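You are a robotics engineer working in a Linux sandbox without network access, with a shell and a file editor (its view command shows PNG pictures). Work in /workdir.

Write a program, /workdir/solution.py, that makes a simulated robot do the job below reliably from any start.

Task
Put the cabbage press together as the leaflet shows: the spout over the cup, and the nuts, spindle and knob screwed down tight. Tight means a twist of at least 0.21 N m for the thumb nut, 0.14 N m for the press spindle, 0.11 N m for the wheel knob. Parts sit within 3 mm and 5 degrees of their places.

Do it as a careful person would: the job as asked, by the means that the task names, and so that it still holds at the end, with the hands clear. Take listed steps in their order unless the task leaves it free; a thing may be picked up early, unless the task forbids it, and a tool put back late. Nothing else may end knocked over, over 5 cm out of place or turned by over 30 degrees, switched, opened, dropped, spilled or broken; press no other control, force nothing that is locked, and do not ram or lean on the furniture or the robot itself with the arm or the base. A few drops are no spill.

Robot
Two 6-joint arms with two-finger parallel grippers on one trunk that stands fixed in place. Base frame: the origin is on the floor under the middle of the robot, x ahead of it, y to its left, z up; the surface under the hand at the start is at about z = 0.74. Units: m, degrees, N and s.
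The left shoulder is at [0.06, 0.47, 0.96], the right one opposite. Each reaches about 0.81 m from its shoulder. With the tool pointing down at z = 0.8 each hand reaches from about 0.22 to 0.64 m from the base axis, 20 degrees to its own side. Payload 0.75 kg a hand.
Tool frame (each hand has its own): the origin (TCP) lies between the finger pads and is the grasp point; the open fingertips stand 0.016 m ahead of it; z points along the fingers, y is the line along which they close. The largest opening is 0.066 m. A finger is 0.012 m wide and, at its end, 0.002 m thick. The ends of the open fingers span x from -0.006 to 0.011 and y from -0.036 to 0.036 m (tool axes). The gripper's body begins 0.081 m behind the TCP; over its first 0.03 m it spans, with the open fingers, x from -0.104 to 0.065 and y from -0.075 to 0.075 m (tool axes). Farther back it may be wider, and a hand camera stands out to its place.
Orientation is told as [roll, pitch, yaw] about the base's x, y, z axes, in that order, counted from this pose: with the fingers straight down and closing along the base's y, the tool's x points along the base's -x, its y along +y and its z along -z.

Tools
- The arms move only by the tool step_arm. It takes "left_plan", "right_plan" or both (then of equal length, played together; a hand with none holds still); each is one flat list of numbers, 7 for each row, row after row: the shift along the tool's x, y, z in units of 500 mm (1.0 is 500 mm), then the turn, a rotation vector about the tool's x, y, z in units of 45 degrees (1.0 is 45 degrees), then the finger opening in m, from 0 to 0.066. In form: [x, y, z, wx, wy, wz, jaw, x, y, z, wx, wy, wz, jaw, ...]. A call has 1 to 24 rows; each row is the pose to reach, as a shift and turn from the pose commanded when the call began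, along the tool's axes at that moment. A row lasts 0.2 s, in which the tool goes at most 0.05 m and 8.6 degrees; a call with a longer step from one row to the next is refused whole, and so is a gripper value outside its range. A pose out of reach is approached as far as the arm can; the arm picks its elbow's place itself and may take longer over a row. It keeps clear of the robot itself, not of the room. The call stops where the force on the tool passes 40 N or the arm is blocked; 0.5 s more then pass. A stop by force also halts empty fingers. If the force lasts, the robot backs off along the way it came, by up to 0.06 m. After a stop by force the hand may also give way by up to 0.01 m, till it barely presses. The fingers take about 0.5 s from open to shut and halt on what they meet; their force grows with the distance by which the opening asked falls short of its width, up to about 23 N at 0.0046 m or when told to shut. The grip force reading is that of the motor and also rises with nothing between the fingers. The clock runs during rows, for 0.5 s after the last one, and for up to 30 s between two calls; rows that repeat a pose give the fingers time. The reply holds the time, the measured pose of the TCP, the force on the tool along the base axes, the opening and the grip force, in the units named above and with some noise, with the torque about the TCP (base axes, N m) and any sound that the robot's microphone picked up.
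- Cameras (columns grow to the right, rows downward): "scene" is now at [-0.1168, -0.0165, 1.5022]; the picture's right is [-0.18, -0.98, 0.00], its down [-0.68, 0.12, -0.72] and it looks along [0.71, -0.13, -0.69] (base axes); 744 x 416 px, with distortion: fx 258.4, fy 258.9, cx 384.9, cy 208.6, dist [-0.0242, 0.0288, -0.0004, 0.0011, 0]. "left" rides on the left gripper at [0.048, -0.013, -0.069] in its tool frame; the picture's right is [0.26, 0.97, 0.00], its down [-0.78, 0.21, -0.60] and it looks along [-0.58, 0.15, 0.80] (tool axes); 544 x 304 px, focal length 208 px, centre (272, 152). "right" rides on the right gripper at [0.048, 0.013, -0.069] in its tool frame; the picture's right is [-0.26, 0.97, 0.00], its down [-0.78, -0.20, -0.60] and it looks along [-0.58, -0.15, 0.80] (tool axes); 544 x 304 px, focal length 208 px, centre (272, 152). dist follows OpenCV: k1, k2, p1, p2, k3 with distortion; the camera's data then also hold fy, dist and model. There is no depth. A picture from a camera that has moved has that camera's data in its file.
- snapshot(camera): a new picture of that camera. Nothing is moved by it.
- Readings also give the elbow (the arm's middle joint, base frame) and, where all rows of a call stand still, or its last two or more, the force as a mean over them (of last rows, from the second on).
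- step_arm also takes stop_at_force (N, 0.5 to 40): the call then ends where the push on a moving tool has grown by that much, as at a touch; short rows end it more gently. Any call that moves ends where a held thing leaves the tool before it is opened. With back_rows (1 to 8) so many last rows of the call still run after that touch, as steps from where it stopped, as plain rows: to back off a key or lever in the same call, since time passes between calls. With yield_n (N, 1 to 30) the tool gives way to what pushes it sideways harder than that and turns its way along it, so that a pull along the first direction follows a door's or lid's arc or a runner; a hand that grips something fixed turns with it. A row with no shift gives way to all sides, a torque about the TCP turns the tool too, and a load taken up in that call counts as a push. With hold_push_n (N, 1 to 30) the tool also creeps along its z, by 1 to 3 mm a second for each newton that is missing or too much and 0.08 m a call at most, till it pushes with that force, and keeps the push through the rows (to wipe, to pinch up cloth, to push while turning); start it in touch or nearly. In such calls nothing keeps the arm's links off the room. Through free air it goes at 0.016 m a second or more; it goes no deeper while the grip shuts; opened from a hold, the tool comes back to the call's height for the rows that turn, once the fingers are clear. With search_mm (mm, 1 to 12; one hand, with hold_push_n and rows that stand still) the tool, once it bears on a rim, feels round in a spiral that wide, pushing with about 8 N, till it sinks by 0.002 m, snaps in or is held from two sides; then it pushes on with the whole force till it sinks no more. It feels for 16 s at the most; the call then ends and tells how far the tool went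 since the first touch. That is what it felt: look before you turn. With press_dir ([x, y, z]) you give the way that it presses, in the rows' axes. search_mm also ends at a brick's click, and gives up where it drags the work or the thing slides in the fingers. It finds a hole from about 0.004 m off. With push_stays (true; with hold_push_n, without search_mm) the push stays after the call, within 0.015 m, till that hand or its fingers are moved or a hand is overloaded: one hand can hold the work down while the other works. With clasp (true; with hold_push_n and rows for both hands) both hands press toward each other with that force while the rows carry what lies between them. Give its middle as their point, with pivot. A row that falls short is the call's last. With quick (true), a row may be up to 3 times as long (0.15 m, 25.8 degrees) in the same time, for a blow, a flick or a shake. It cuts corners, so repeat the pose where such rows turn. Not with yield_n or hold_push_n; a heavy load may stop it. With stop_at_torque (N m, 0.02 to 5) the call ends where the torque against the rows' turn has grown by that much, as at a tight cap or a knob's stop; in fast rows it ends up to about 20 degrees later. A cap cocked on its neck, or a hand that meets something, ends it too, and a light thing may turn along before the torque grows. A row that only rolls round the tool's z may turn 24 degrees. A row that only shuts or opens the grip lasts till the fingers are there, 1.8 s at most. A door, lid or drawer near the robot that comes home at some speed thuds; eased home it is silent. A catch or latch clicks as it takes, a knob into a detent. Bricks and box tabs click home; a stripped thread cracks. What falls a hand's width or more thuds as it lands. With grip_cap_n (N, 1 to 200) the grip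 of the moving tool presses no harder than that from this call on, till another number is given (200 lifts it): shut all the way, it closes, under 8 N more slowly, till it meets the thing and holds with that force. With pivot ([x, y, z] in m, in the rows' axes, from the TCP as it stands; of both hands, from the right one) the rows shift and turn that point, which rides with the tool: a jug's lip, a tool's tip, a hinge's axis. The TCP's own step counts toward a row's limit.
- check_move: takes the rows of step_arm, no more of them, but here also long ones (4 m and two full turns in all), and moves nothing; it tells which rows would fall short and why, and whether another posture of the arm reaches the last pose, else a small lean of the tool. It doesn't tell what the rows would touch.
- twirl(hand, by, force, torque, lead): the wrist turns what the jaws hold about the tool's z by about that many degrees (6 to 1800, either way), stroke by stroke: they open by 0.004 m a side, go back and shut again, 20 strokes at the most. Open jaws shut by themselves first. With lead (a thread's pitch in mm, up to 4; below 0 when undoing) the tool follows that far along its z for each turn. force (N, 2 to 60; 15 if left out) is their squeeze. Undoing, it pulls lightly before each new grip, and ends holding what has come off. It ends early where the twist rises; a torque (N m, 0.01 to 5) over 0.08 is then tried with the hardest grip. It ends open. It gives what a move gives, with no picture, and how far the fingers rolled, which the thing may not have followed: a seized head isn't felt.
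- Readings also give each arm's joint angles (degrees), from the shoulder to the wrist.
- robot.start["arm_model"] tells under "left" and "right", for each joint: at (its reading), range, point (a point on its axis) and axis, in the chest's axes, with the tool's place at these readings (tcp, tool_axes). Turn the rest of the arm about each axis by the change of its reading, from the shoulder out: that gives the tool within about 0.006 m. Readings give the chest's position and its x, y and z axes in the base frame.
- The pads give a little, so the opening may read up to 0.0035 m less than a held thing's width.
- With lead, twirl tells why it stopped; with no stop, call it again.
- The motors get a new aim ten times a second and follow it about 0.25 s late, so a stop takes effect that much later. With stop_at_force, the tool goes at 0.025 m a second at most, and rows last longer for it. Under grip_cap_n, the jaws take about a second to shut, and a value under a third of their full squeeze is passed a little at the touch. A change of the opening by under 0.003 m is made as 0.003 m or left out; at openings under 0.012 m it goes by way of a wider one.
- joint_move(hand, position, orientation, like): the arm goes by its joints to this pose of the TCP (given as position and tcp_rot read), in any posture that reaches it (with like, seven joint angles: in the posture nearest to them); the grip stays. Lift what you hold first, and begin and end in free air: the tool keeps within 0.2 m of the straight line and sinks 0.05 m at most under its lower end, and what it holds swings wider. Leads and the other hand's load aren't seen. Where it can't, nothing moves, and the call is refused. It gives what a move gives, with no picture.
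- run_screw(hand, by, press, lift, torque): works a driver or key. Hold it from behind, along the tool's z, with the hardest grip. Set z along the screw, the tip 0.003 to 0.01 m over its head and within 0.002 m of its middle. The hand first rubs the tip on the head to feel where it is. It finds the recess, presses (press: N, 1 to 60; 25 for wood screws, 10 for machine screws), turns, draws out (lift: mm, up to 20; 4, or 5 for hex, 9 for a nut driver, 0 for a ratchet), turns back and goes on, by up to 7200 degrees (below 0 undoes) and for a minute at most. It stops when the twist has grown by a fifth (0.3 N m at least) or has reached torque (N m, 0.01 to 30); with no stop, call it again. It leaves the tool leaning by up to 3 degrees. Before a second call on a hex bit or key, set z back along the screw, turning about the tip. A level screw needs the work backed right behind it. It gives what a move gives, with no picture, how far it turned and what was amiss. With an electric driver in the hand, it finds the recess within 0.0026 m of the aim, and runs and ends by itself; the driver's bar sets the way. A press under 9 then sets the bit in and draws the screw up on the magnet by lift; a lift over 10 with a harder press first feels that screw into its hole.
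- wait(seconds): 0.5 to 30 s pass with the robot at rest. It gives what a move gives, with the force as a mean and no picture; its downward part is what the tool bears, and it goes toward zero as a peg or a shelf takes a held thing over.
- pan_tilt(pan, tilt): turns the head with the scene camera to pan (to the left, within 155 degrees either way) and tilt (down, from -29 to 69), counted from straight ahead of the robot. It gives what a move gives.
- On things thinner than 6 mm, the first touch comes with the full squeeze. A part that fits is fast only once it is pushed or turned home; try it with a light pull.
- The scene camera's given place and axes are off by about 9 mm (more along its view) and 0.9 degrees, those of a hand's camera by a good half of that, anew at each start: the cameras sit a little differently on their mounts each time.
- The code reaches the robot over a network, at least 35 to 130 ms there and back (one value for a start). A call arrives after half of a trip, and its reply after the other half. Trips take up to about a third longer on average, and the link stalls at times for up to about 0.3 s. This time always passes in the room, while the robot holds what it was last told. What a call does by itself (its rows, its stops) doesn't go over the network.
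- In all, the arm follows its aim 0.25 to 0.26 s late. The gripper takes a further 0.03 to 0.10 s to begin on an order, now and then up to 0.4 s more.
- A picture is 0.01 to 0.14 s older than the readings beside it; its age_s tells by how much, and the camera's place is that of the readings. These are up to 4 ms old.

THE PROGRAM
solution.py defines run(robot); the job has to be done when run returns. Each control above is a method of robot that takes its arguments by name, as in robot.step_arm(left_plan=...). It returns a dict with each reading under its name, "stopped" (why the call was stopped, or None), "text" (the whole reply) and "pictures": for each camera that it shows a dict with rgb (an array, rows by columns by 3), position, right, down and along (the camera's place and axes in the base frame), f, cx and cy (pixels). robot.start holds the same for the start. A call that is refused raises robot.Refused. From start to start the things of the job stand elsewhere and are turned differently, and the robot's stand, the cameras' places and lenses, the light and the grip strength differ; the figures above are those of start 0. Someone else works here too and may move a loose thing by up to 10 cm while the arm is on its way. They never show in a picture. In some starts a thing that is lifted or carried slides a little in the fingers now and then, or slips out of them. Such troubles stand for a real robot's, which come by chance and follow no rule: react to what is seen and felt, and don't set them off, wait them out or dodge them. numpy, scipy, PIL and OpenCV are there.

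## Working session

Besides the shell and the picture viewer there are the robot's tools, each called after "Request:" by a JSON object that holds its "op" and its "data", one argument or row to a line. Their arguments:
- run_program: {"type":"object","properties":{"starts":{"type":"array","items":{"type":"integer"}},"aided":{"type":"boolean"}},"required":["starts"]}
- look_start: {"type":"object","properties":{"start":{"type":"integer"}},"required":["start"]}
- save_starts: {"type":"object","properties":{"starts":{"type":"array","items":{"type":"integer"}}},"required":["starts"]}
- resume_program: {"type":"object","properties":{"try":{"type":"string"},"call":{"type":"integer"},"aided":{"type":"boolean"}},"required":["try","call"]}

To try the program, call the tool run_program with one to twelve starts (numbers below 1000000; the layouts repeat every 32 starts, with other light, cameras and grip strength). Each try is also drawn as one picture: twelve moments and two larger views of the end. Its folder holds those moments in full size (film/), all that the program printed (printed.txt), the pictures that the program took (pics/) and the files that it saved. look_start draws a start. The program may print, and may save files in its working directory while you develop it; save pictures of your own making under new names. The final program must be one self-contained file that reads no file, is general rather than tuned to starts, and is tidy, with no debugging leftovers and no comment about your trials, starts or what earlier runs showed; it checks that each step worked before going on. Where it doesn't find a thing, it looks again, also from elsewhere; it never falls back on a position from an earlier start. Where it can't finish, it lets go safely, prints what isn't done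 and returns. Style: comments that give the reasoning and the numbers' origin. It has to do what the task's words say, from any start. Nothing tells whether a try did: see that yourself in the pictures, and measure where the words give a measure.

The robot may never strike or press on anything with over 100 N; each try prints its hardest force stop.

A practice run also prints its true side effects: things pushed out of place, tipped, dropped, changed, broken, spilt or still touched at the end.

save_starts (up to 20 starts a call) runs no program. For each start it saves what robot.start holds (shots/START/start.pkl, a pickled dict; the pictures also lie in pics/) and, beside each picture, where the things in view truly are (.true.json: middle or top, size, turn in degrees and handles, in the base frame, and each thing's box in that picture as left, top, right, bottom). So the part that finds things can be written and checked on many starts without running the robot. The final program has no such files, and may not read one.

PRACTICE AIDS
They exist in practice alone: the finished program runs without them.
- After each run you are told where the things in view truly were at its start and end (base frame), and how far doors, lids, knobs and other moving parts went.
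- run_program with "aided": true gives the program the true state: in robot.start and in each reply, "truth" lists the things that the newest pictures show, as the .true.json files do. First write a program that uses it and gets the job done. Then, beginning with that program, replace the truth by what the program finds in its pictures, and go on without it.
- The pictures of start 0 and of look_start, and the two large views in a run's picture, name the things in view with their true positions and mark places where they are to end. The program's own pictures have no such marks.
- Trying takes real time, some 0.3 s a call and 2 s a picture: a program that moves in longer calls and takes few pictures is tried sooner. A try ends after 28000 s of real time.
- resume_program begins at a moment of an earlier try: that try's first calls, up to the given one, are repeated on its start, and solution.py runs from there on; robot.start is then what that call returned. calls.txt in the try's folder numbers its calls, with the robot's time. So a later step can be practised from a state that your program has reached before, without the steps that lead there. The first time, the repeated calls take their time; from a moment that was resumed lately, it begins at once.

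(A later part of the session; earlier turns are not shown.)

```bash
cd /workdir; cat src/e_world.py src/f_sight.py src/g_room.py src/g2_plans.py
```

```text
from d_shapes import *

# ----------------------------------------------------------------------------
# What is known: one Kalman filter over the arms' errors, the cameras' mounts and the parts.
# ----------------------------------------------------------------------------

# The tool lies some mm and some degrees off its reading; nearly all of that is a fixed
# offset of each joint. The rest, the slop, changes over about a hand's breadth of travel.
SLOP, SLOP_TRAVEL = doubt(0.6, 0.2), 0.15
MODEL_ERROR = doubt(0.15, 0.25)          # no picture places a part better than its shape is known
Guess = namedtuple('Guess', 'cov step', defaults=[np.zeros((6, 6)), np.zeros(6)])        # of how a part has moved unseen


class World:
    """A tree of frames. Each has a pose in its parent's frame and six rows of the covariance."""

    def __init__(self, start):
        self.poses, self.parents, self.rows, self.cov = {}, {}, {}, np.zeros((0, 0))
        self.joints, self.offsets, self.slop, self.opening = {}, {}, {}, {}
        self.lost, self.random = set(), np.random.default_rng(0)       # lost: parts whose place is not known
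        for hand in HANDS:
            tool = read_pose(start, hand)
            self.joints[hand], self.offsets[hand], self.slop[hand] = joints_for(hand, tool)[0], np.zeros(6), np.zeros(6)
            back = np.linalg.inv(jacobian(hand, np.array([0, 20, 70, 0, 90, 0]) * DEG))
            self.reserve(hand + ' offsets', back @ doubt(4, 3) @ back.T + np.eye(6) * (0.4 * DEG) ** 2)
            self.reserve(hand, SLOP)
            self.add(hand + ' camera', inverse(tool) @ Picture(start['pictures'][hand]).told, doubt(4.5, 0.5), hand)
        self.update(start)

    def reserve(self, name, cov):
        if name not in self.rows:
            self.rows[name] = slice(len(self.cov), len(self.cov) + 6)
            self.cov = np.pad(self.cov, (0, 6))
        rows = self.rows[name]
        self.cov[rows], self.cov[:, rows] = 0, 0
        self.cov[rows, rows] = cov

    def add(self, name, T, cov, parent=None):
        self.reserve(name, cov)
        self.poses[name], self.parents[name] = T, parent

    def forget(self, name):
        self.poses.pop(name, None)
        self.lost.discard(name)

    def swap(self, one, other):
        for table in (self.poses, self.parents, self.rows):
            table[one], table[other] = table[other], table[one]

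    def update(self, reading):
        """Follow the arms' readings."""
        for hand in HANDS:
            tool, rows = read_pose(reading, hand), self.rows[hand]
            step = step_between(tool_at(hand, self.joints[hand]), tool)
            kept = np.exp(-(size(step[:3]) + 0.1 * size(step[3:])) / SLOP_TRAVEL)
            self.slop[hand] *= kept
            self.cov[rows] *= kept
            self.cov[:, rows] *= kept
            self.cov[rows, rows] += (1 - kept ** 2) * SLOP
            self.joints[hand], self.opening[hand] = joints_for(hand, tool)[0], reading[hand + '_gripper_width']

    def posture(self, hand):
        return self.joints[hand] + self.offsets[hand]

    def at(self, name):
        """The best guess of a frame's true pose."""
        if name in HANDS:
            return nudged(tool_at(name, self.posture(name)), self.slop[name])
        return np.eye(4) if name is None else self.at(self.parents[name]) @ self.poses[name]

    def leverage(self, name):
        """How a frame is nudged by each of the filter's unknowns."""
        J = np.zeros((6, len(self.cov)))
        if name in HANDS:
            J[:, self.rows[name + ' offsets']], J[:, self.rows[name]] = jacobian(name, self.posture(name)), np.eye(6)
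        elif name is not None:
            above = self.at(self.parents[name])
            J = passed_on(above, self.at(name)) @ self.leverage(self.parents[name])
            J[:, self.rows[name]] += both(above[:3, :3])
        return J

    def relative(self, name, other):
        """The same, as seen from another frame."""
        return self.leverage(name) - passed_on(self.at(other), self.at(name)) @ self.leverage(other)

    def spread(self, name, other=None):
        J = self.relative(name, other)
        return J @ self.cov @ J.T

    def attach(self, name, parent):
        """From now on the part rides with that parent."""
        change = np.eye(len(self.cov))
        change[self.rows[name]] = both(self.at(parent)[:3, :3].T) @ self.relative(name, parent)
        self.cov = change @ self.cov @ change.T
        self.poses[name], self.parents[name] = inverse(self.at(parent)) @ self.at(name), parent

    def drop(self, name):
        self.attach(name, None)
        self.lost.add(name)

    def loosen(self, name, cov, step=np.zeros(6)):
        """The part has moved by about that step; both are in the base frame's axes."""
        inner = both(self.at(self.parents[name])[:3, :3].T)
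        self.cov[self.rows[name], self.rows[name]] += inner @ cov @ inner.T
        self.poses[name] = nudged(self.poses[name], inner @ step)

    def absorb(self, J, weight, pull):
        """Take in a measurement of J @ unknowns, given by its weight matrix and weighted value."""
        gain = self.cov @ J.T @ np.linalg.inv(np.eye(len(J)) + weight @ J @ self.cov @ J.T)
        change = gain @ pull
        self.cov -= gain @ weight @ J @ self.cov
        self.cov = (self.cov + self.cov.T) / 2
        for hand in HANDS:
            self.offsets[hand] += change[self.rows[hand + ' offsets']]
            self.slop[hand] += change[self.rows[hand]]
        for name, T in self.poses.items():
            self.poses[name] = nudged(T, change[self.rows[name]])

    def assume(self, name, other, T, ways, deviations):
        """Contact tells that the part lies at pose T, seen from other, along the given nudges."""
        ways, weight = np.atleast_2d(ways), np.diag(np.asarray(deviations, float) ** -2)
        self.absorb(ways @ self.relative(name, other), weight, weight @ ways @ step_between(self.at(name), T))

    def play(self, name, shift, tilt):
        """The covariance of a held part's slide in the fingers; the deviations are in the tool's axes."""
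        pads = self.at(self.parents[name]) @ pose(0.008 * EZ)
        M = passed_on(pads, self.at(name)) @ both(pads[:3, :3])
        return M @ doubt(np.array(shift), np.array(tilt)) @ M.T

    def guesses(self, name):
        """How a part may have moved unseen: a held one slides down or swings, a standing one is pushed or rolls."""
        if self.parents[name] in HANDS:
            swing = 6 if kind_of(name) in BY_WALL else 0.5
            cov = self.play(name, (3, 0.5, 3), (swing, 6, swing / 2)) + doubt(3 * EZ, 0)
            return [Guess(cov, -drop * MM * np.eye(6)[2]) for drop in (0, 12, 24)]
        askew = lean_of(self.at(name)) > 3 * DEG
        return [Guess(doubt(np.array([5, 5, 2 if askew else 0.3]), np.array([4, 4, 6] if askew else [0.2, 0.2, 4])))]

    def parts(self):
        return [name for name in self.poses if kind_of(name) in SHAPES and not {name, self.parents[name]} & self.lost]

    def held(self, hand):
        return next((name for name in self.parts() if self.parents[name] == hand), None)

    def solids(self, name, T=None):
        """(solid, pose) pairs of a part, or of a hand's fingers."""
        T = self.at(name) if T is None else T
        if name in HANDS:
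            return [(solid, T @ pose(side * EY * self.opening[name] / 2)) for side in FINGERS for solid in FINGERS[side]]
        return [(solid, T @ solid.frame) for solid in SHAPES[kind_of(name)]]

    def scenery(self, eye, name):
        """All else that may hide a thing or lie behind it."""
        pairs = [pair for other in [*self.parts(), *HANDS] if other != name for pair in self.solids(other)]
        for hand in HANDS:
            if self.parents[eye] != hand:
                upper, _, rolled, bent, tool = links(hand, self.posture(hand))
                pairs += [(UPPER, upper @ pose(axes=about(1, np.arctan2(*UPPER_ARM[::2])))), (LOWER_ARM, rolled),
                          (WRIST, bent), *[(block, tool) for block in (RAIL, MOTOR, CAMERA, BRACKET)]]
        return pairs + [(PLATFORM, np.eye(4))]
from e_world import *

# ----------------------------------------------------------------------------
# Fitting a known part to a picture.
# ----------------------------------------------------------------------------


class Fit:
    """A part's shape fitted to one picture, starting from where the filter expects it and a guess."""

    def __init__(self, world, eye, picture, name, guess=Guess()):
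        self.world, self.eye, self.picture, self.name, self.guess = world, eye, picture, name, guess
        self.camera, self.expected = world.at(eye), nudged(world.at(name), guess.step)
        self.prior = world.spread(name, eye) + MODEL_ERROR + guess.cov
        self.shape, self.others = world.solids(name, np.eye(4)), world.scenery(eye, name)
        self.step, self.quality, self.count = np.zeros(6), 0.0, 0

    def edges(self, spacing):
        T = nudged(self.expected, self.step)
        edges = Edges(self.picture, self.camera, [(solid, T @ P) for solid, P in self.shape], self.others, spacing)
        return edges, edges.motion(self.camera, T[:3, 3])

    def run(self):
        prior, self.step = self.prior, np.zeros(6)
        for _ in range(3):
            edges, motion = self.edges(6)
            if len(edges) < 10:
                return self
            across = np.einsum('ei,eij->ej', edges.normal, motion)
            blur = np.sqrt(np.mean(np.einsum('ei,ij,ej->e', across, prior, across)))
            if blur < 1.6:
                break
            self.step += sweep(edges, motion, prior, self.world.random)
            prior = prior * min(0.1, (3 / blur) ** 2)
        return self.refine(self.step)

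    def refine(self, step):
        """Draw the edges from that step onto the nearest ones of the picture."""
        self.step = step
        for spreads in ((2.5, 2.0), (1.5, 1.2, 1.0)):
            edges, motion = self.edges(3)
            if len(edges) < 15:
                return self
            across, built = np.einsum('ei,eij->ej', edges.normal, motion), self.step.copy()
            base = edges.at
            for spread in spreads:
                edges.at = base + motion @ (self.step - built)
                off, sure = edges.measure(spread)
                weight = sure / (1 + (off / (0.6 * spread)) ** 2) ** 2
                self.weight = across.T @ (across * weight[:, None]) / 0.8 ** 2
                self.pull = across.T @ (weight * off) / 0.8 ** 2 + self.weight @ self.step
                self.step = self.prior @ np.linalg.solve(np.eye(6) + self.weight @ self.prior, self.pull)
        self.shown, self.matched = edges, sure * np.exp(-off ** 2 / 2)
        self.quality, self.count = float(self.matched.sum() / edges.clear.sum()), len(edges)
        if self.name == 'beam' and (edges.owners > 0).sum() > 12:          # its long edges match wherever it lies along them
            self.quality = min(self.quality, 0.25 + self.detail())
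        self.surprise = float(self.step @ np.linalg.solve(self.prior, self.step))  #dev
        return self

    def result(self):
        return nudged(self.expected, self.step)

    def detail(self):
        """The quality for the shape's details alone."""
        mine = self.shown.owners >= DETAIL.get(kind_of(self.name), 0)
        return self.matched[mine].sum() / max(self.shown.clear[mine].sum(), 8)

    def colours(self):
        return self.shown.colours(self.shown.at)

    def absorb(self):
        if self.guess.cov.any():
            self.world.loosen(self.name, *self.guess)
        damp = np.linalg.inv(np.eye(6) + self.weight @ MODEL_ERROR)
        self.world.absorb(self.world.relative(self.name, self.eye), damp @ self.weight, damp @ self.pull)
from f_sight import *

# ----------------------------------------------------------------------------
# Room to move: the arms and what they carry are clouds of balls, the rest are solids.
# ----------------------------------------------------------------------------


def moved(T, balls):
    """Balls carried by one pose or by many."""
    centres = balls[:, :3] @ np.swapaxes(T[..., :3, :3], -1, -2) + T[..., None, :3, 3]
    return np.concatenate([centres, np.broadcast_to(balls[:, 3:], centres.shape[:-1] + (1,))], -1)


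def finger_cloud(opening):
    one = FINGER_BALLS + [0, opening / 2, 0, 0]
    return np.vstack([one, one * [1, -1, 1, 1]])


def arm_cloud(hand, q, opening, load=None):
    """The balls of an arm in one posture or many; load is more balls, in the tool's frame."""
    _, _, rolled, bent, tool = links(hand, q)
    forearm = np.array([(0, 0, -z, 0.045) for z in np.arange(0, 0.31, 0.05)])
    in_tool = [finger_cloud(opening), BODY_BALLS] + ([] if load is None else [load])
    return np.concatenate([moved(tool, np.vstack(in_tool)), moved(rolled, forearm),
                           moved(bent, np.array([(0, 0, 0.04, 0.042)]))], -2)


def standing_parts(world, *but):
    return {name: world.at(name) for name in world.parts() if world.parents[name] not in HANDS and name not in but}


class Room:
    """The things that one arm has to keep clear of: parts by name and pose, the other arm's balls, and the table."""

    GUARD = 0.014                        # the robot refuses to come this near to its own body
    FAR = 0.04                           # gaps wider than this are all the same

    def __init__(self, world, hand=None, parts=None, other=None, floor=True):
        self.parts = standing_parts(world) if parts is None else parts
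        # While a part is lost, the arms stay higher than the tallest loose one, a sleeve on its peg.
        self.hand, self.other, self.floor = hand, other, floor and TABLE + (0.125 if world and world.lost else 0)

    def gaps(self, balls):
        """The free space round each cloud of balls (... x balls x 4)."""
        flat = balls.reshape(-1, 4)
        points, gap = flat[:, :3], np.full(len(flat), self.FAR)
        if self.floor:
            gap = np.minimum(gap, np.minimum(points[:, 2] - self.floor, PLATFORM.distance(points) - self.GUARD) - flat[:, 3])
        for name, T in self.parts.items():
            kind = kind_of(name)
            near = np.flatnonzero(np.linalg.norm(points - carry(T, MIDDLE[kind]), axis=1) < BOUND[kind] + flat[:, 3] + self.FAR)
            if len(near):
                local = carry(inverse(T), points[near])
                off = np.min([solid.distance(carry(inverse(solid.frame), local)) for solid in SHAPES[kind]], 0)
                gap[near] = np.minimum(gap[near], off - flat[near, 3])
        if self.other is not None:
            apart = cKDTree(self.other[:, :3]).query(points, 6, distance_upper_bound=0.14)
            radii = np.r_[self.other[:, 3], 0][apart[1]]
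            gap = np.minimum(gap, (apart[0] - radii).min(1) - flat[:, 3])
        return gap.reshape(balls.shape[:-1]).min(-1)

    def around(self, T, opening, load=None):
        """The least free space round the arm at some tool poses."""
        return float(np.min(self.gaps(arm_cloud(self.hand, joints_for(self.hand, T)[0], opening, load))))
from g_room import *

# ----------------------------------------------------------------------------
# Choosing grips, and places to look from.
# ----------------------------------------------------------------------------

WIDE = 0.066
LIFT = 0.04                              # a part is raised this far before it is carried; the board's pegs are shorter
BACK_OFF = 0.04                          # the hand waits this far before a grip, and leaves as far after it
# Where a part is gripped, in mm: the width between the pads, that spot's distance from the part's axis,
# its height, and how far before the TCP it lies (the tips reach to 16); then the price of that hold.
Hold = namedtuple('Hold', 'width radius height ahead price', defaults=[0])
HOLDS = dict(cup=[Hold(47, 0, 18, 8)], pan=[Hold(2.6, 58.7, 23.5, 6)], basket=[Hold(4.7, 46, 50, 2)],
             plunger=[Hold(20.6, 0, 54, 5)], sleeve=[Hold(19.8, 0, 104, 4), Hold(19.8, 0, 85, 4, 0.3)],
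             beam=[Hold(31.8, 0, 9, 10)], nut=[Hold(29, 0, 10, 9)], knob=[Hold(25.2, 0, 11, 8)],
             wheel=[Hold(8, 41.8, 7, 11.5)], spindle=[Hold(27.5, 0, 47.5, 8), Hold(6.8, 0, 67, 9, 1.0)])
AIR = 14 * MM                            # the fingers open this much wider than the part


class Grips:
    """All ways to grip one kind of part: tool poses in the part's frame, with widths and prices."""

    def __init__(self, kind):
        holds = np.array(HOLDS[kind])
        headings = np.arange(0, 360, 180 if kind == 'beam' else 15)
        tilts = np.arange(-50, 51, 10) if kind in BY_WALL else np.arange(-110, 111, 10)
        heading, tilt, which, side = (a.ravel() for a in np.meshgrid(
            headings * DEG, tilts * DEG, range(len(holds)), (1, -1) if kind in BY_WALL else (0,)))
        axes, (width, radius, height, ahead, price) = aimed(heading, tilt), holds[which].T
        spot = (side * radius)[:, None] * axes[..., 1] + np.outer(height, EZ)
        self.poses, self.widths = pose((spot - ahead[:, None] * axes[..., 2]) * MM, axes), width * MM
        self.prices = price + np.abs(side) * (tilt / (30 * DEG)) ** 2        # a tilt at a wall lets the part swing


GRIPS = {kind: Grips(kind) for kind in HOLDS}


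def backed_off(T, distance=BACK_OFF):
    """The tool drawn back from a grip, half along the fingers and half upward."""
    return shifted(T, distance * unit(EZ - T[..., :3, 2]))


def strain(hand, *poses):
    """How awkward the worst of these poses is; infinite where one is out of reach."""
    worst = 0
    for T in poses:
        q, spare = joints_for(hand, T)
        tilt = np.arccos(np.clip(-T[..., 2, 2], -1, 1))
        cost = ((tilt / (50 * DEG)) ** 2 + np.exp(-np.maximum(spare, 0) / 0.012) + 0.3 * (q[..., 3] / (60 * DEG)) ** 2
                + 0.15 * (q[..., 5] / np.pi) ** 2 + 0.5 * np.exp((JOINT_LOW[4] - q[..., 4]) / (10 * DEG)))
        worst = np.maximum(worst, np.where(spare > 4 * MM, cost, np.inf))
    return worst


class Stop:
    """One end of a move: the poses in which a part may be taken up or set down there, all alike but for
    place and yaw, each with a price; and how far straight up the part goes from there."""

    def __init__(self, world, name, poses, rise=LIFT, prices=0.0):
        self.world, self.name, self.rise, self.known = world, name, rise, {}
        self.poses = np.reshape(poses, (-1, 4, 4))
        self.prices = np.zeros(len(self.poses)) + prices

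    def strains(self, hand, grips):
        """For each of the part's poses and each grip."""
        balls = moved(self.poses[0] @ grips, np.vstack([BODY_BALLS, finger_cloud(GRIPS[kind_of(self.name)].widths.min())]))
        free = (balls[..., 2] - balls[..., 3]).min(-1) > TABLE
        cost, T = np.full((len(self.poses), len(grips)), np.inf), self.poses[:, None] @ grips[free]
        cost[:, free] = strain(hand, T, backed_off(T), shifted(T, self.rise * EZ)) + self.prices[:, None]
        return cost

    def crowding(self, hand, k, grip, width):
        """How tight it is for the hand there; infinite where it would touch something."""
        T = self.poses[k] @ grip
        key = hand, (np.round(T, 4) + 0.0).tobytes()
            way = np.array([T, backed_off(T, 0.3 * BACK_OFF), backed_off(T)])
            gap = Room(self.world, hand, {self.name: self.poses[k]}).around(way, width + AIR)
            if gap > 0:
                room = Room(self.world, hand, standing_parts(self.world, self.name), floor=False)
                gap = min(room.around(way, width + AIR), room.around(shifted(T, np.outer((0.5, 1), self.rise * EZ)), width))
            self.known[key] = 2 * np.exp(-gap / (4 * MM)) if gap > 0.5 * MM else np.inf


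Move = namedtuple('Move', 'cost hand grip width goal')


def best_move(source, target):
    """The best hand and grip to bring a part from one stop to the other, or None.

    Crowding is slow to work out, so it is added only to the option that is the cheapest so far.
    """
    grips = GRIPS[kind_of(source.name)]
    total = np.full((2, len(target.poses), len(grips.poses)), np.inf)
    for h, hand in enumerate(HANDS):
        first = source.strains(hand, grips.poses)[0] + grips.prices
        usable = np.isfinite(first)
        total[h][:, usable] = first[usable] + target.strains(hand, grips.poses[usable])
    checked = set()
    while np.isfinite(total.min()):
        h, k, j = np.unravel_index(total.argmin(), total.shape)
        if (h, j) not in checked:
            total[h, :, j] += source.crowding(HANDS[h], 0, grips.poses[j], grips.widths[j])
            checked.add((h, j))
        elif (h, k, j) not in checked:
            total[h, k, j] += target.crowding(HANDS[h], k, grips.poses[j], grips.widths[j]) - 0.15      # near the best will do
            checked.add((h, k, j))
        else:
            return Move(total[h, k, j], HANDS[h], grips.poses[j], grips.widths[j], target.poses[k])
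    return None


def best_goal(target, hand):
    """The best of a stop's poses for the part as it now lies in the hand, or None."""
    grip = inverse(target.world.poses[target.name])
    cost = target.strains(hand, grip[None])[:, 0]
    for k in np.argsort(cost)[:min(np.isfinite(cost).sum(), 40)]:
        cost[k] += min(target.crowding(hand, k, grip, target.world.opening[hand]), 3)
        if cost.argmin() == k:
            break
    return target.poses[cost.argmin()] if np.isfinite(cost.min()) else None


def viewpoints(world, hand, point, far, slant, heading=None):
    """Tool poses that show a point from about that far and that slant off the vertical, best first."""
    turns = np.meshgrid(heading_to(hand, point) + np.arange(-80, 81, 20) * DEG, np.arange(-40, 61, 10) * DEG,
                        np.array([0, -50, 50, -100, 100, -150, 150]) * DEG, far * np.array([0.85, 1, 1.2, 1.5, 1.9]))
    around, tilt, roll, distance = (a.ravel() for a in turns)
    axes, camera = aimed(around, tilt, roll), world.poses[hand + ' camera']
    sight = axes @ camera[:3, :3] @ unit(np.array([0, -0.38, 1]))        # above the fingers in the picture
    T = pose(point - distance[:, None] * sight - axes @ camera[:3, 3], axes)
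    q = joints_for(hand, T)[0]
    cost = (0.5 * strain(hand, T) + ((np.arccos(-sight[:, 2]) - slant) / (20 * DEG)) ** 2 + 6 * np.log(distance / far) ** 2
            + 0.2 * np.abs(q - world.posture(hand)).max(1))
    if heading is not None:
        cost += (wrap(np.arctan2(sight[:, 1], sight[:, 0]) - heading) / (35 * DEG)) ** 2
    return T[np.argsort(cost)[:np.isfinite(cost).sum()]]
```

```bash
cd /workdir; cat src/g3_bench.py
```

```text
from g2_plans import *

# ----------------------------------------------------------------------------
# Where the press stands while it is built. A nut can be spun only with the fingers upright, and no arm
# reaches far like that. So the press is slid toward the robot, and back to its place at the end;
# parts that lie in its way are laid aside first.
# ----------------------------------------------------------------------------

# In the leaflet's order: where a part's foot comes to rest, in mm from the pedestal's foot; the yaws that
# it may have there, in degrees (None: any); how many mm above that it meets its guide; and how far from
# a shoulder, in m, the hand can still put it there. A screw comes to rest on the start of its thread.
Seat = namedtuple('Seat', 'place yaws entry reach')
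SEATS = {'cup': Seat((-77.5, 0, 13.8), None, 4.5, 0.71), 'pan': Seat((0, 0, 40), (180,), 6, 0.72),
         'basket': Seat((0, 0, 50), None, 5, 0.72), 'plunger': Seat((0, 0, 55), None, 57, 0.67),
         'sleeve right': Seat((0, -ROD_Y, 14), None, 153, 0.705), 'sleeve left': Seat((0, ROD_Y, 14), None, 153, 0.705),
         'beam': Seat((0, 0, 135), (90, -90), 32, 0.68),
         'nut left': Seat((0, ROD_Y, 158), None, 9, 0.70), 'nut right': Seat((0, -ROD_Y, 158), None, 9, 0.70),
         'spindle': Seat((0, 0, 151), None, 0, 0.70), 'wheel': Seat((0, 0, 176), None, 26, 0.68),
         'knob': Seat((0, 0, 198.5), None, 4, 0.70)}
HOVER = 0.025                            # a part arrives this far over its guide
UPRIGHT_REACH = dict(nut=0.563, spindle=0.563, knob=0.552)       # by the arm's lengths, less 1 cm
POST_REACH = 0.77                        # for the nearly level hand that holds a rod
POST_OPENING = 0.036
# The prices of sliding the press once, and of laying a part aside: more where it may tip, roll or swing.
SLIDE = 1.0
RELAY = dict(dict.fromkeys(HOLDS, 1.8), nut=1.2, knob=1.2, beam=2.5, spindle=2.0, sleeve=8.0, board=np.inf, leaflet=np.inf)
Action = namedtuple('Action', 'what name how')
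NEAR_HOME = 0.03                         # the task allows 5 cm


def seat_stop(world, name, base=None):
    seat = SEATS[name]
    poses = [pose(np.multiply(seat.place, MM), about(2, yaw * DEG)) for yaw in seat.yaws or range(0, 360, 15)]
    return Stop(world, name, (world.at('base') if base is None else base) @ np.array(poses), seat.entry * MM + HOVER)


def post_of(hand, base):
    return carry(base, np.array([0, ROD_Y * MM if hand == 'left' else -ROD_Y * MM, 0]))


def off_plate(points):
    """How far points, given in the base's frame, lie beside its plate."""
    plate = SHAPES['base'][0]
    return np.linalg.norm(np.maximum(np.maximum(plate.low[:2] - points[..., :2], points[..., :2] - plate.high[:2]), 0), axis=-1)


def resting(name, T):
    """The pose at the origin in which a part that now has pose T can be laid on the table."""
    axes = about(1, 82 * DEG) if name == 'spindle' and lean_of(T) > 20 * DEG else np.eye(3)
    lowest = 13.6 * MM * axes[2, 0] + 40 * MM * axes[2, 2] if axes[2, 0] else 0
    return pose((0, 0, TABLE - lowest), axes)


class Bench:
    """The part of the table that the kit lies on; front is the x of the table's near edge."""

    def __init__(self, world, front):
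        self.world, self.home, self.relays = world, world.at('base'), dict.fromkeys(SEATS, 0)
        self.barred, self.stuck, self.unfit = [], set(), []        # places, parts and (part, place) that proved no good
        kit = np.vstack([self.skin(name) for name in standing_parts(world, 'leaflet')])
        rightmost = min(T[1, 3] for T in standing_parts(world, 'leaflet').values())          # there is surely table under it
        self.low, self.high = np.array([front, rightmost]), kit[:, :2].max(0)

    def skin(self, name):
        return moved(self.world.at(name), SKIN[kind_of(name)])[:, :3]

    def places(self):
        """Where the pedestal might stand, with the plate all on the table; the first is where it does."""
        xs = np.arange(self.low[0] + 0.118, self.home[0, 3] + NEAR_HOME, 0.01)
        grid = np.array([(x, y, TABLE) for x in xs for y in np.arange(-0.16, 0.2, 0.01)])
        held = np.all([range_to(hand, grid + post_of(hand, self.home) - self.home[:3, 3]) < POST_REACH for hand in HANDS], 0)
        for place in self.barred:
            held &= np.linalg.norm(grid - place, axis=1) > 0.016
        return np.vstack([self.world.at('base')[:3, 3], grid[held]])

    def in_way(self, name, places, margin=0.014):
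        """Whether the plate comes too near to a part on its way to each of the places."""
        base, skin = self.world.at('base'), self.skin(name)
        outline = carry(inverse(base), np.c_[cv2.convexHull(skin[:, :2].astype(np.float32))[:, 0]] @ np.eye(2, 3))
        outline = np.vstack([np.linspace(a, b, 6) for a, b in zip(outline, np.roll(outline, 1, 0))])
        shifts = (places - base[:3, 3]) @ base[:3, :3]
        gap = np.min([off_plate(outline - share * shifts[:, None]).min(1) for share in np.linspace(0.1, 1, 7)], 0)
        return gap < min(margin, off_plate(outline).min() - 2 * MM if off_plate(outline).min() > 3 * MM else 1 * MM)

    def efforts(self, name, places):
        """The price of building a part in with the press at each place: from where it lies, and once laid aside."""
        points, reach = places + self.home[:3, :3] @ np.multiply(SEATS[name].place, MM), SEATS[name].reach
        slack = np.where(np.arange(len(places)) == 0, 0.008, 0)        # the press ends a little off the place aimed at
        far = np.array([range_to(hand, points) for hand in HANDS]) - slack
        price = np.where(far < reach, 0.8 * np.clip(1 - (reach - far) / 0.1, 0, 1) ** 2, np.inf)
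        if kind_of(name) in UPRIGHT_REACH:
            price = price + np.where(far.min(0) < UPRIGHT_REACH[kind_of(name)], 0, np.inf)
        for place in (place for part, place in self.unfit if part == name):
            price[:, np.linalg.norm(places - place, axis=1) < 0.03] = np.inf
        beyond = np.array([range_to(hand, self.world.at(name)[:3, 3]) > 0.72 for hand in HANDS])
        return (price + RELAY[kind_of(name)] * beyond[:, None]).min(0), price.min(0)

    def plan(self, names):
        """The cheapest places for the press while these parts go in, one for each: (price, places).

        A state of the search is the place and the set of parts laid aside so far.
        """
        places, loose = self.places(), [name for name in standing_parts(self.world, 'base') if self.world.parents[name] is None]
        hits = np.array([self.in_way(name, places) for name in loose])
        blockers = [frozenset(name for name, hit in zip(loose, column) if hit) for column in hits.T]
        states = {(0, frozenset()): (0.0, [])}
        for k, name in enumerate(names):
            direct, relayed = self.efforts(name, places)
            cheapest = {aside: (price, way) for (_, aside), (price, way) in sorted(states.items(), key=lambda s: -s[1][0])}
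            options = list(states.items())
            for aside, (price, way) in cheapest.items():
                for p in np.flatnonzero(np.isfinite(relayed[1:])) + 1:
                    more = blockers[p].difference(names[:k], aside)
                    toll = SLIDE + 2 * size(places[p] - places[way[-1] if way else 0]) + sum(RELAY[kind_of(n)] for n in more)
                    if way or not more & self.stuck:
                        options.append(((p, aside | more), (price + toll, way)))
            states = {}
            for (p, aside), (price, way) in options:
                price += (relayed if name in aside else direct)[p]
                if price < states.get((p, aside), (np.inf,))[0]:
                    states[p, aside] = price, way + [p]
        away = np.linalg.norm(places - self.home[:3, 3], axis=1) > NEAR_HOME
        price, way = min(((price + SLIDE * away[p], way) for (p, _), (price, way) in states.items()), default=(np.inf, []))
        return price, [None if p == 0 else pose(places[p], self.home[:3, :3]) for p in way]

    def hold(self, hand, goal):
        """How a hand holds its rod, low down, while the press slides to a goal: its poses, and the loose parts in its way."""
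        world, start = self.world, self.world.at('base')
        path = np.linspace(post_of(hand, start), post_of(hand, goal), 5)
        aside, tilt, height = (a.reshape(-1, 1) for a in np.meshgrid(
            np.arange(-40, 41, 10) * DEG, np.arange(45, 86, 5) * DEG, np.arange(50, 91, 10) * MM))
        axes = aimed(heading_to(hand, path) + aside, tilt)
        T = pose(path + height[..., None] * EZ - 2 * MM * axes[..., 2], axes)
        T = np.concatenate([T[:, :1] @ pose(-BACK_OFF * EZ), T, T[:, -1:] @ pose(-BACK_OFF * EZ)], 1)
        cost = 0.3 * strain(hand, T).max(1) + ((height[:, 0] - 0.05) / 0.04) ** 2        # a high grip would tip the press
        cost += 1.5 * (1 - (axes[:, 2, :, 1] @ unit(path[-1] - path[0])) ** 2)          # pulled along the pads, a rod may slip out
        parts = standing_parts(world)
        press = Room(world, hand, {name: parts.pop(name) for name in list(parts) if 'base' in (name, world.parents[name])})
        best = np.inf, None, []
        for k in np.argsort(cost):
            if cost[k] >= best[0]:
                break
            balls = arm_cloud(hand, joints_for(hand, T[k])[0], POST_OPENING)
            gap = press.gaps(balls - np.c_[path[[0, 0, 1, 2, 3, 4, 4]] - path[0], np.zeros(7)][:, None]).min()
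            if gap > 3 * MM:
                near = [name for name in parts if Room(world, hand, {name: parts[name]}, floor=False).gaps(balls).min() < 8 * MM]
                price = cost[k] + np.exp(-gap / (4 * MM)) + sum(np.inf if name in self.stuck else RELAY[kind_of(name)] for name in near)
                best = min(best, (price, T[k, 1:-1], near), key=lambda option: option[0])
        return best[1:]

    def aside_stop(self, name, bases):
        """The free spots for a part, clear of the plate wherever it is going to stand."""
        world, kind = self.world, kind_of(name)
        here, rest = world.at(name), resting(name, world.at(name))
        middle = rest[:3, :3] @ MIDDLE[kind] * [1, 1, 0]
        spots = [(x, y, 0) for x in np.arange(self.low[0] + 0.045, self.high[0], 0.03) for y in np.arange(self.low[1], self.high[1], 0.03)]
        poses = np.array([pose(spot, about(2, yaw * DEG)) @ shifted(rest, -middle) for spot in spots for yaw in range(0, 360, 30)])
        balls = moved(poses, SKIN[kind][::1 + len(SKIN[kind]) // 60])
        gap = np.minimum(Room(world, None, standing_parts(world, name), floor=False).gaps(balls), balls[..., 0].min(1) - self.low[0])
        gap = np.minimum(gap, 0.02 + np.minimum(balls[..., :2] - self.low, self.high - balls[..., :2]).min((1, 2)))
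        for a, b in zip(bases, bases[1:]):
            for share in np.linspace(0, 1, 5):
                gap = np.minimum(gap, off_plate(carry(inverse(nudged(a, share * step_between(a, b))), balls[..., :3])).min(1) - 5 * MM)
        prices = 1.5 * np.linalg.norm(poses[:, :2, 3] - here[:2, 3], axis=1) + 3 * np.exp(-gap / 0.012)
        return Stop(world, name, poses[gap > 0.016], prices=prices[gap > 0.016])

    def relay(self, name, bases, seat, needed):
        """The move that lays a part aside where it can be taken up well for its seat, or None.

        If the relay is needed for that only, the onward move is checked in full.
        """
        world, spots, grips, onward = self.world, self.aside_stop(name, bases), GRIPS[kind_of(name)], np.inf
        if not len(spots.poses) or self.relays[name] > 3:
            return None
        for hand in HANDS:
            second = seat.strains(hand, grips.poses) + grips.prices
            usable = np.flatnonzero(np.isfinite(second.min(0)))
            second = [second[:, j].min() + (seat.crowding(hand, second[:, j].argmin(), grips.poses[j], grips.widths[j]) if needed else 0)
                      for j in usable]
            onward = np.minimum(onward, (spots.strains(hand, grips.poses[usable]) + second).min(1, initial=np.inf))
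        spots.prices += onward if needed else np.minimum(onward, 8)
        source = Stop(world, name, world.at(name))
        for _ in range(5):
            move = best_move(source, spots)
            if move is None or not needed or best_move(Stop(world, name, move.goal), seat):
                return move
            spots.prices[np.linalg.norm(spots.poses[:, :3, 3] - move.goal[:3, 3], axis=1) < 0.04] = np.inf
        return None

    def toward(self, goal, later):
        """The next action in sliding the press to a goal, or None if that proves no good."""
        world = self.world
        holds = {hand: self.hold(hand, goal) for hand in HANDS}
        blockers = [name for name in standing_parts(world, 'base') if world.parents[name] is None and self.in_way(name, goal[None, :3, 3])[0]]
        blockers += [name for _, near in holds.values() for name in near]
        if any(poses is None for poses, _ in holds.values()) or set(blockers) - set(later):
            self.barred.append(goal[:3, 3])
            return None
        if not blockers:
            return Action('slide', 'base', (goal, {hand: poses for hand, (poses, _) in holds.items()}))
        for name in blockers:
            move = self.relay(name, [world.at('base'), *later.values(), self.home], seat_stop(world, name, later[name]), False)
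            if move:
                return Action('relay', name, move)
        self.stuck.update(blockers)
        return None

    def next_action(self, names):
        """What to do next so that these parts get into the press: a slide, a relay or the putting in of the first."""
        world, here = self.world, self.world.at('base')
        self.barred, self.stuck = [], set()
        swapped = [{'nut left': 'nut right', 'nut right': 'nut left'}.get(name, name) for name in names]
        for _ in range(20):
            (_, way), order = min(((self.plan(order), order) for order in ([names, swapped] if {*names} == {*swapped} else [names])),
                                  key=lambda option: option[0][0])
            if not way:
                break
            name, later = order[0], {name: here if T is None else T for name, T in zip(order, way)}
            if way[0] is not None:
                action = self.toward(way[0], later)
                if action:
                    return action
                continue
            move = best_move(Stop(world, name, world.at(name)), seat_stop(world, name))
            if move is None or move.cost > 4 and kind_of(name) != 'sleeve' and not self.relays[name]:
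                relay = self.relay(name, [here, *later.values(), self.home], seat_stop(world, name), True)
                if relay:
                    return Action('relay', name, relay)
            if move:
                return Action('put', name, move)
            if sum(part == name for part, _ in self.unfit) >= 2:
                break
            self.unfit.append((name, here[:3, 3]))
        return None

    def way_home(self):
        """The slide that takes the press back, as far as the hands can go with it."""
        away = self.world.at('base')[:3, 3] - self.home[:3, 3]
        actions = (self.toward(shifted(self.home, short * unit(away)), {}) for short in (0.01, 0.02, NEAR_HOME))
        return next((action for action in actions if action), None)
```

```bash
cd /workdir; cat src/h_arms.py src/i_eyes.py
```

```text
from g3_bench import *

# ----------------------------------------------------------------------------
# Moving the arms. Poses are true poses; the joint offsets are taken out on the way to the robot.
# ----------------------------------------------------------------------------

# Measured as command less reading over many moves: the arm's weight bends each joint by this much
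# for each metre of its lever, and friction holds it behind by a fixed angle and a share of that bend.
GIVE = np.array([0, 2.2, 2.05, 8, 6, 0]) * DEG
SOFTNESS = np.array([2.2, 2.2, 2.05, 8, 6, 8]) * DEG / 9      # the same for each N m: that weight is about 9 N
FRICTION, LOADED_FRICTION = np.array([0.29, 0.11, 0.14, 0.12, 0.12, 0.5]) * DEG, 0.55
# The heavier parts, in units of that weight.
WEIGHT = dict(beam=0.5, pan=0.3, sleeve=0.15, plunger=0.15, basket=0.15, wheel=0.15, spindle=0.1)
PARK = {hand: pose((0.29, side * 0.40, 1.06), FINGERS_DOWN) for hand, side in zip(HANDS, (1, -1))}


class Trouble(Exception):
    """A step did not work out."""


def sag(hand, q, load):
    """How far the commands must lie off a posture to bear the arm, whose weight acts about 5 cm beyond the wrist, and a load."""
    *_, bent, tool = links(hand, q[..., None, :] + 1e-4 * np.eye(7, 6, -1))
    height = bent[..., 2, 3] + 0.05 * bent[..., 2, 2] + load * tool[..., 2, 3]
    return GIVE * (height[..., 1:] - height[..., :1]) / 1e-4


def lifted(hand, T, height, inward):
    """The joints for the pose raised to a height and drawn toward the shoulder, farther if reach asks for it."""
    way = unit((SHOULDER[hand] - T[:3, 3]) * [1, 1, 0])
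    trials = shifted(T, max(height - T[2, 3], 0) * EZ + np.outer(inward + np.arange(0, 0.1, 0.005), way))
    q, spare = joints_for(hand, trials)
    return np.clip(q[np.argmax(spare > 4 * MM)], JOINT_LOW, JOINT_HIGH)


def paced(hand, corners):
    """Postures for the rows along a joint path: rounded at its corners and slow at both ends."""
    fine = np.vstack([np.linspace(a, b, 60, endpoint=False) for a, b in zip(corners, corners[1:])] + [corners[-1:]])
    T = tool_at(hand, fine)
    shift = np.linalg.norm(np.diff(T[:, :3, 3], axis=0), axis=1)
    swing = np.arccos(np.clip((np.einsum('nij,nij->n', T[1:, :3, :3], T[:-1, :3, :3]) - 1) / 2, -1, 1))
    gone = np.r_[0, np.cumsum(shift)]
    stride = np.minimum(0.044, 0.014 + 0.4 * np.minimum(gone, gone[-1] - gone))[1:]
    clock = np.r_[0, np.cumsum(np.maximum(shift / stride, swing / (7.8 * DEG)) + 1e-9)]
    ticks = np.linspace(0, clock[-1], int(np.ceil(clock[-1])) + 1)
    q = np.stack([np.interp(ticks, clock, joint) for joint in fine.T], -1)
    q[1:-1] = (q[:-2] + 2 * q[1:-1] + q[2:]) / 4
    return q


class Arms:
    def __init__(self, robot, world):
        self.robot, self.world, self.reading = robot, world, robot.start
        self.bias, self.roughness = ({hand: np.full(6, first) for hand in HANDS} for first in (0.0, 1.0))
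        self.aim = {hand: self.command(hand, world.joints[hand]) for hand in HANDS}   # as last commanded
        self.jaw, self.adrift = dict.fromkeys(HANDS, WIDE), set(HANDS)

    def call(self, control, **arguments):
        self.reading = getattr(self.robot, control)(**arguments)
        self.world.update(self.reading)
        note_call(self, control, arguments)  #dev
        return self.reading

    def reading_for(self, hand, T):
        """What the joints read when the tool truly lies at T."""
        return joints_for(hand, nudged(T, -self.world.slop[hand]))[0] - self.world.offsets[hand]

    def sag(self, hand, q):
        return sag(hand, q, WEIGHT.get(kind_of(self.world.held(hand) or 'nothing'), 0)) + self.bias[hand]

    def friction(self, hand, q):
        return self.roughness[hand] * (FRICTION + LOADED_FRICTION * np.abs(self.sag(hand, q) - self.bias[hand]))

    def command(self, hand, q, lead=0):
        """The pose to command so that the joints read q, with their commands ahead of them by lead."""
        return tool_at(hand, q + self.sag(hand, q) + lead)

    def play(self, tracks, **options):
        """Command a list of poses for one hand or both; returns why it was stopped, or None."""
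        for first in range(0, len(next(iter(tracks.values()))), 24):
            plans = {}
            for hand, track in tracks.items():
                steps = [inverse(self.aim[hand]) @ T for T in track[first:first + 24]]
                rows = [[*S[:3, 3] / 0.5, *turn_of(S) / (45 * DEG), self.jaw[hand]] for S in steps]
                plans[hand + '_plan'] = np.ravel(rows).tolist()
            reading = self.call('step_arm', **plans, **options)
            stopped = reading['stopped'] or ('out of reach' if 'out of reach' in reading['text'] else None)
            for hand, track in tracks.items():
                self.aim[hand] = track[first:first + 24][-1]
                if stopped or 'hold_push_n' in options:
                    self.lose_aim(hand)
                if stopped and 'left the tool' in stopped and self.world.held(hand):
                    self.world.drop(self.world.held(hand))
            note_aim(self)  #dev
            if stopped:
                return stopped
        return None

    def lose_aim(self, hand):
        """The robot has changed the commanded pose by itself, so that it is only roughly known."""
        reset = 'the measured one' in self.reading['text']
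        self.aim[hand] = read_pose(self.reading, hand) if reset else self.command(hand, self.world.joints[hand])
        self.adrift.add(hand)

    def regain_aim(self, hand):
        """Rows count from the commanded pose, so it has to be known: a joint move on the spot sets it."""
        if hand in self.adrift:
            self.aim[hand] = T = self.command(hand, self.world.joints[hand])
            self.call('joint_move', hand=hand, position=T[:3, 3].tolist(), like=list(self.reading[hand + '_joint angles']),
                      orientation=Rotation.from_matrix(T[:3, :3] @ FINGERS_DOWN).as_euler('xyz', degrees=True).tolist())
            self.adrift.remove(hand)

    def line(self, hand, goal, stride=0.04, count=1, start=None):
        """Poses on the straight way from the commanded one to a goal."""
        start = self.aim[hand] if start is None else start
        step = step_between(start, goal)
        count = int(np.ceil(max(size(step[:3]) / stride, size(step[3:]) / (7 * DEG), count)))
        return [nudged(start, step * (k + 1) / count) for k in range(count)]

    def grip(self, hand, opening, **options):
        self.jaw[hand] = float(np.clip(opening, 0, WIDE))
        self.play({hand: [self.aim[hand]]}, **options)

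    def load(self, hand):
        name = self.world.held(hand)
        return None if name is None else moved(self.world.poses[name], SKIN[kind_of(name)])

    def cloud(self, hand):
        return arm_cloud(hand, self.world.posture(hand), self.world.opening[hand], self.load(hand))

    def route(self, hand, goal, other):
        """Postures on a free way to the goal: direct if there is room, else over the top."""
        room, here = Room(self.world, hand, other=other), self.world.at(hand)
        first, last = self.world.posture(hand), joints_for(hand, goal)[0]
        opening = max(self.world.opening[hand], self.jaw[hand])
        ways = [[first, last]] + [[first, lifted(hand, here, z, inward), lifted(hand, goal, z, inward), last]
                                  for inward in (0, 0.07, 0.15) for z in (0.84, 0.89, 0.94, 0.99, 1.04, 1.09, 1.14)]
        best = -np.inf, None
        for q in sorted((paced(hand, way) for way in ways), key=len):
            fine = np.stack([q[:-1], (q[:-1] + q[1:]) / 2], 1).reshape(-1, 6)
            fine = np.vstack([fine, q[-1:]])
            gaps, places = room.gaps(arm_cloud(hand, fine, opening, self.load(hand))), tool_at(hand, fine)[:, :3, 3]
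            # Under way the arm cuts corners and wants 2 cm; near the ends it has what the ends have.
            away = [np.linalg.norm(places - places[k], axis=1) for k in (0, -1)]
            wanted = np.minimum(np.minimum(gaps[0] + 0.15 * away[0], max(gaps[-1], 0) + 0.15 * away[1]) - 2 * MM, 0.02)
            best = max(best, (float((gaps - wanted).min()), q), key=lambda pair: pair[0])
            if best[0] >= 0:
                break
        return best

    def travel(self, hand, goal):
        """Go to a pose through free air; the other arm is parked first if it is in the way."""
        other = OTHER[hand]
        self.regain_aim(hand)
        spare, q = self.route(hand, goal, self.cloud(other))
        if goal is not PARK[hand] and not self.world.held(other):
            near = Room(self.world, hand, {}, self.cloud(other), floor=False)
            if near.around(goal, self.jaw[hand], self.load(hand)) < 0.03 or spare < min(self.route(hand, goal, None)[0], 0):
                self.travel(other, PARK[other])
                spare, q = self.route(hand, goal, self.cloud(other))
        note('travel', hand, goal[:3, 3], 'spare', round(spare / MM, 1), 'rows', len(q))  #dev
        if spare < -8 * MM:
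            raise Trouble(f'no free way for the {hand} arm')
        q, track = np.vstack([q[:-1] - self.world.offsets[hand], self.reading_for(hand, goal)]), []
        ways = np.tanh(np.diff(q, axis=0) / (0.2 * DEG))
        for T in self.command(hand, q[1:], self.friction(hand, q[1:]) * ways):
            track += self.line(hand, T, 0.049, start=track[-1] if track else None)
        stopped = self.play({hand: track})
        if stopped:
            raise Trouble(f'the {hand} arm was stopped: {stopped}')
        self.learn(hand, ways[-1])

    def lead(self, hand):
        """How far the joints' commands now lie ahead of them, beyond what is reckoned with."""
        q = self.world.joints[hand]
        return joints_for(hand, self.aim[hand])[0] - self.sag(hand, q) - q

    def learn(self, hand, way):
        """After a move through free air, the lead that was not foreseen corrects the sag and the friction."""
        lead, friction = self.lead(hand), self.friction(hand, self.world.joints[hand])
        way = np.where(np.abs(way) > 0.9, np.sign(way), np.sign(lead) * (np.abs(lead) > friction))
        excess = np.abs(way) * lead - way * friction
        self.bias[hand] = np.clip(self.bias[hand] + 0.55 * excess, -2 * DEG, 2 * DEG)
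        self.roughness[hand] = np.clip(self.roughness[hand] * (1 + 0.2 * np.clip(way * excess / friction, -1, 1)), 0.6, 1.8)

    def urge(self, hand, change):
        """The lead for that change. Joints that are to stay get little, so that their friction holds them."""
        friction = self.friction(hand, self.world.joints[hand])
        return np.where(np.abs(change) > 0.05 * DEG, np.sign(change) * friction, np.clip(self.lead(hand), -0.4 * friction, 0.4 * friction))

    def straight(self, hand, goal, stride):
        """The commands for a straight way to a near pose."""
        q, end = self.world.joints[hand], self.reading_for(hand, goal)
        lead = self.urge(hand, end - q)
        track = self.line(hand, self.command(hand, end, lead), stride, start=self.command(hand, q, lead))
        return self.line(hand, track[0], 0.049) + track[1:]

    def glide(self, hand, goal, stride=0.012, free=False, **options):
        """Go straight to a near pose; free tells that nothing is touched there."""
        before = self.world.joints[hand]
        stopped = self.play({hand: self.straight(hand, goal, stride)}, **options)
        if free and stopped:
            raise Trouble(f'the {hand} hand was stopped: {stopped}')
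        if free:
            self.learn(hand, np.tanh((self.world.joints[hand] - before) / (0.25 * DEG)))
        return stopped

    def relax(self, *hands):
        """Command the arms to where they are, so that they push on nothing."""
        goals = {hand: self.command(hand, self.world.joints[hand]) for hand in hands}
        count = max(len(self.line(hand, goals[hand])) for hand in hands)
        self.play({hand: self.line(hand, goals[hand], count=count) for hand in hands})

    def haul(self, ways, force):
        """Lead both hands through their poses, commanded so far ahead that each pulls with that force."""
        tracks = {hand: [self.aim[hand]] for hand in HANDS}
        for goals in zip(*(ways[hand] for hand in HANDS)):
            commands = {}
            for hand, T in zip(HANDS, goals):
                q = self.reading_for(hand, T)
                J = jacobian(hand, q)
                turning = np.tanh(np.linalg.solve(J, np.r_[unit(force), 0, 0, 0]) / 0.3)
                commands[hand] = self.command(hand, q, self.friction(hand, q) * turning + SOFTNESS * (force @ J[:3]))
            count = max(len(self.line(hand, commands[hand], 0.006, start=tracks[hand][-1])) for hand in HANDS)
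            for hand in HANDS:
                tracks[hand] += self.line(hand, commands[hand], count=count, start=tracks[hand][-1])
        return self.play({hand: track[1:] for hand, track in tracks.items()})

    def inch(self, hand, point, shifts, joints=(1, 1, 0, 0, 1, 0)):
        """Changes of only some joints that shift a point of the tool about that far. The elbow sticks most."""
        tool = self.world.at(hand)
        J = (passed_on(tool, pose(carry(tool, point))) @ jacobian(hand, self.world.posture(hand)))[:3] * joints
        return shifts @ np.linalg.solve(J @ J.T + 0.02 ** 2 * np.eye(3), J)

    def shift_joints(self, hand, change, stride=0.012, **options):
        return self.glide(hand, nudged(tool_at(hand, self.world.posture(hand) + change), self.world.slop[hand]), stride, **options)

    def dip(self, hand, point, depth, **options):
        """Lower the tool by the shoulder alone. Near the shoulder's height that is straight down, and no other joint comes unstuck."""
        level = abs(carry(self.world.at(hand), point)[2] - SHOULDER[hand][2]) < 0.1
        return self.shift_joints(hand, self.inch(hand, point, -depth * EZ, (0, 1, 0, 0, not level, 0)), 0.004, **options)

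    def wiggle(self, hand, point, middle, radius, press):
        """Lead a point of the tool once round a middle and back to it, while it bears on something by that overtravel."""
        angles = np.linspace(0, 2.5 * np.pi, 11) + self.world.random.uniform(0, 2 * np.pi)
        ring = np.vstack([radius * np.c_[np.cos(angles), np.sin(angles), 0 * angles], np.zeros((2, 3))])
        shifts = (middle - carry(self.world.at(hand), point)) * [1, 1, 0] + ring - press * EZ
        q = self.world.joints[hand] + self.inch(hand, point, shifts)
        ways = np.tanh((np.diff(q, axis=0, prepend=self.world.joints[hand][None]) + [0, 0.06 * DEG, 0, 0, 0, 0]) / (0.03 * DEG))
        return self.play({hand: list(self.command(hand, q, self.friction(hand, q) * ways))})

    def settle(self, hand, goal, point=np.zeros(3), across=1.3 * MM, upward=2.5 * MM, tries=4):
        """Work against the joints' friction till a point of the tool lies where the goal pose has it."""
        for attempt in range(tries + 1):
            tool = self.world.at(hand)
            miss, turned = carry(goal, point) - carry(tool, point), size(step_between(tool, goal)[3:])
            note('   settle', hand, (miss / MM).round(1), round(turned / DEG, 1), (self.bias[hand] / DEG).round(1)[:5], self.roughness[hand].round(1)[:5])  #dev
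            if attempt == tries or size(miss[:2]) < across and abs(miss[2]) < upward and turned < 1.5 * DEG:
                return miss
            if abs(miss[2]) > 6 * MM or size(miss[:2]) > 3 * MM or turned > 1.5 * DEG:
                self.glide(hand, goal, free=True)
            else:
                self.shift_joints(hand, self.inch(hand, point, miss), free=True)
from h_arms import *

# ----------------------------------------------------------------------------
# Looking.
# ----------------------------------------------------------------------------

GOOD_FIT = 0.36                          # a fit counts from this share of matched edges on


def white_balance(rgb):
    """Gains that make the table grey; it is the commonest bright colour."""
    colours = rgb[::2, ::2].reshape(-1, 3) / 255
    light = colours.mean(1)
    bright = colours[(light > np.percentile(light, 55)) & (light < 0.96)]
    off = np.linalg.norm(tint_of(bright) - np.median(tint_of(bright), 0), axis=1)
    table = np.median(bright[off <= np.median(off)], 0)
    return table.mean() / table


class Eyes:
    def __init__(self, arms):
        self.arms, self.world, self.balance = arms, arms.world, {}

    def picture(self, camera):
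        reply = self.arms.robot.snapshot(camera=camera)
        shot = reply['pictures'][camera]
        note_picture(self.world, camera, reply)  #dev
        if camera not in self.balance:
            self.balance[camera] = white_balance(shot['rgb'])
        return Picture(shot, self.balance[camera])

    def fit(self, camera, picture, name):
        """Fit one thing to a picture: the fit's quality if it is there, 0 if not, None if it is out of sight.

        A part may have slid in the fingers or been pushed, so other guesses are tried, too. They must fit clearly better.
        """
        world = self.world
        fit = Fit(world, camera + ' camera', picture, name).run()
        if name not in HANDS and world.parents[name] != 'base' and (fit.quality < GOOD_FIT + 0.15 or world.parents[name]):
            others = [Fit(world, camera + ' camera', picture, name, guess).run() for guess in world.guesses(name)]
            wide = max(others, key=lambda other: other.quality * (other.count > 0.7 * fit.count) - 3 * size(other.guess.step))
            if wide.quality > max(1.15 * fit.quality + 0.03, GOOD_FIT) and wide.count > max(0.7 * fit.count, 30):
                note_fit(fit, False)  #dev
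                fit = wide
        found = fit.quality * (fit.quality > GOOD_FIT) if fit.count else None
        note_fit(fit, found)  #dev
        if found:
            fit.absorb()
        return found

    def look(self, camera, *names):
        """Take a picture and fit the named things; returns those that were found."""
        picture = self.picture(camera)
        return [name for name in names if self.fit(camera, picture, name)]

    def look_at_press(self, camera, *names):
        """The same for the press as far as it stands, and the named things."""
        built = [name for name in self.world.parts() if self.world.parents[name] == 'base' and name not in names]
        return self.look(camera, 'base', *built[::-1], *names)

    def sees(self, hand, T, point):
        """Whether nothing but the thing at the point itself lies on the line of sight from that tool pose."""
        eye = (T @ self.world.poses[hand + ' camera'])[:3, 3]
        balls = np.c_[np.linspace(eye, point + 0.045 * unit(eye - point), 25), np.zeros(25)]
        other = arm_cloud(OTHER[hand], self.world.posture(OTHER[hand]), self.world.opening[OTHER[hand]])
        return Room(self.world, hand, other=other, floor=False).gaps(balls) > 2 * MM

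    def face(self, hand, point, far, slant, heading=None):
        """Bring a hand's camera to where it sees a point. False if there is no such place."""
        room = Room(self.world, hand, other=self.arms.cloud(OTHER[hand]))
        for T in viewpoints(self.world, hand, point, far, slant, heading)[:400]:
            if room.around(T, self.arms.jaw[hand], self.arms.load(hand)) > 0.025 and self.sees(hand, T, point):
                self.arms.travel(hand, T)
                return True
        return False
```

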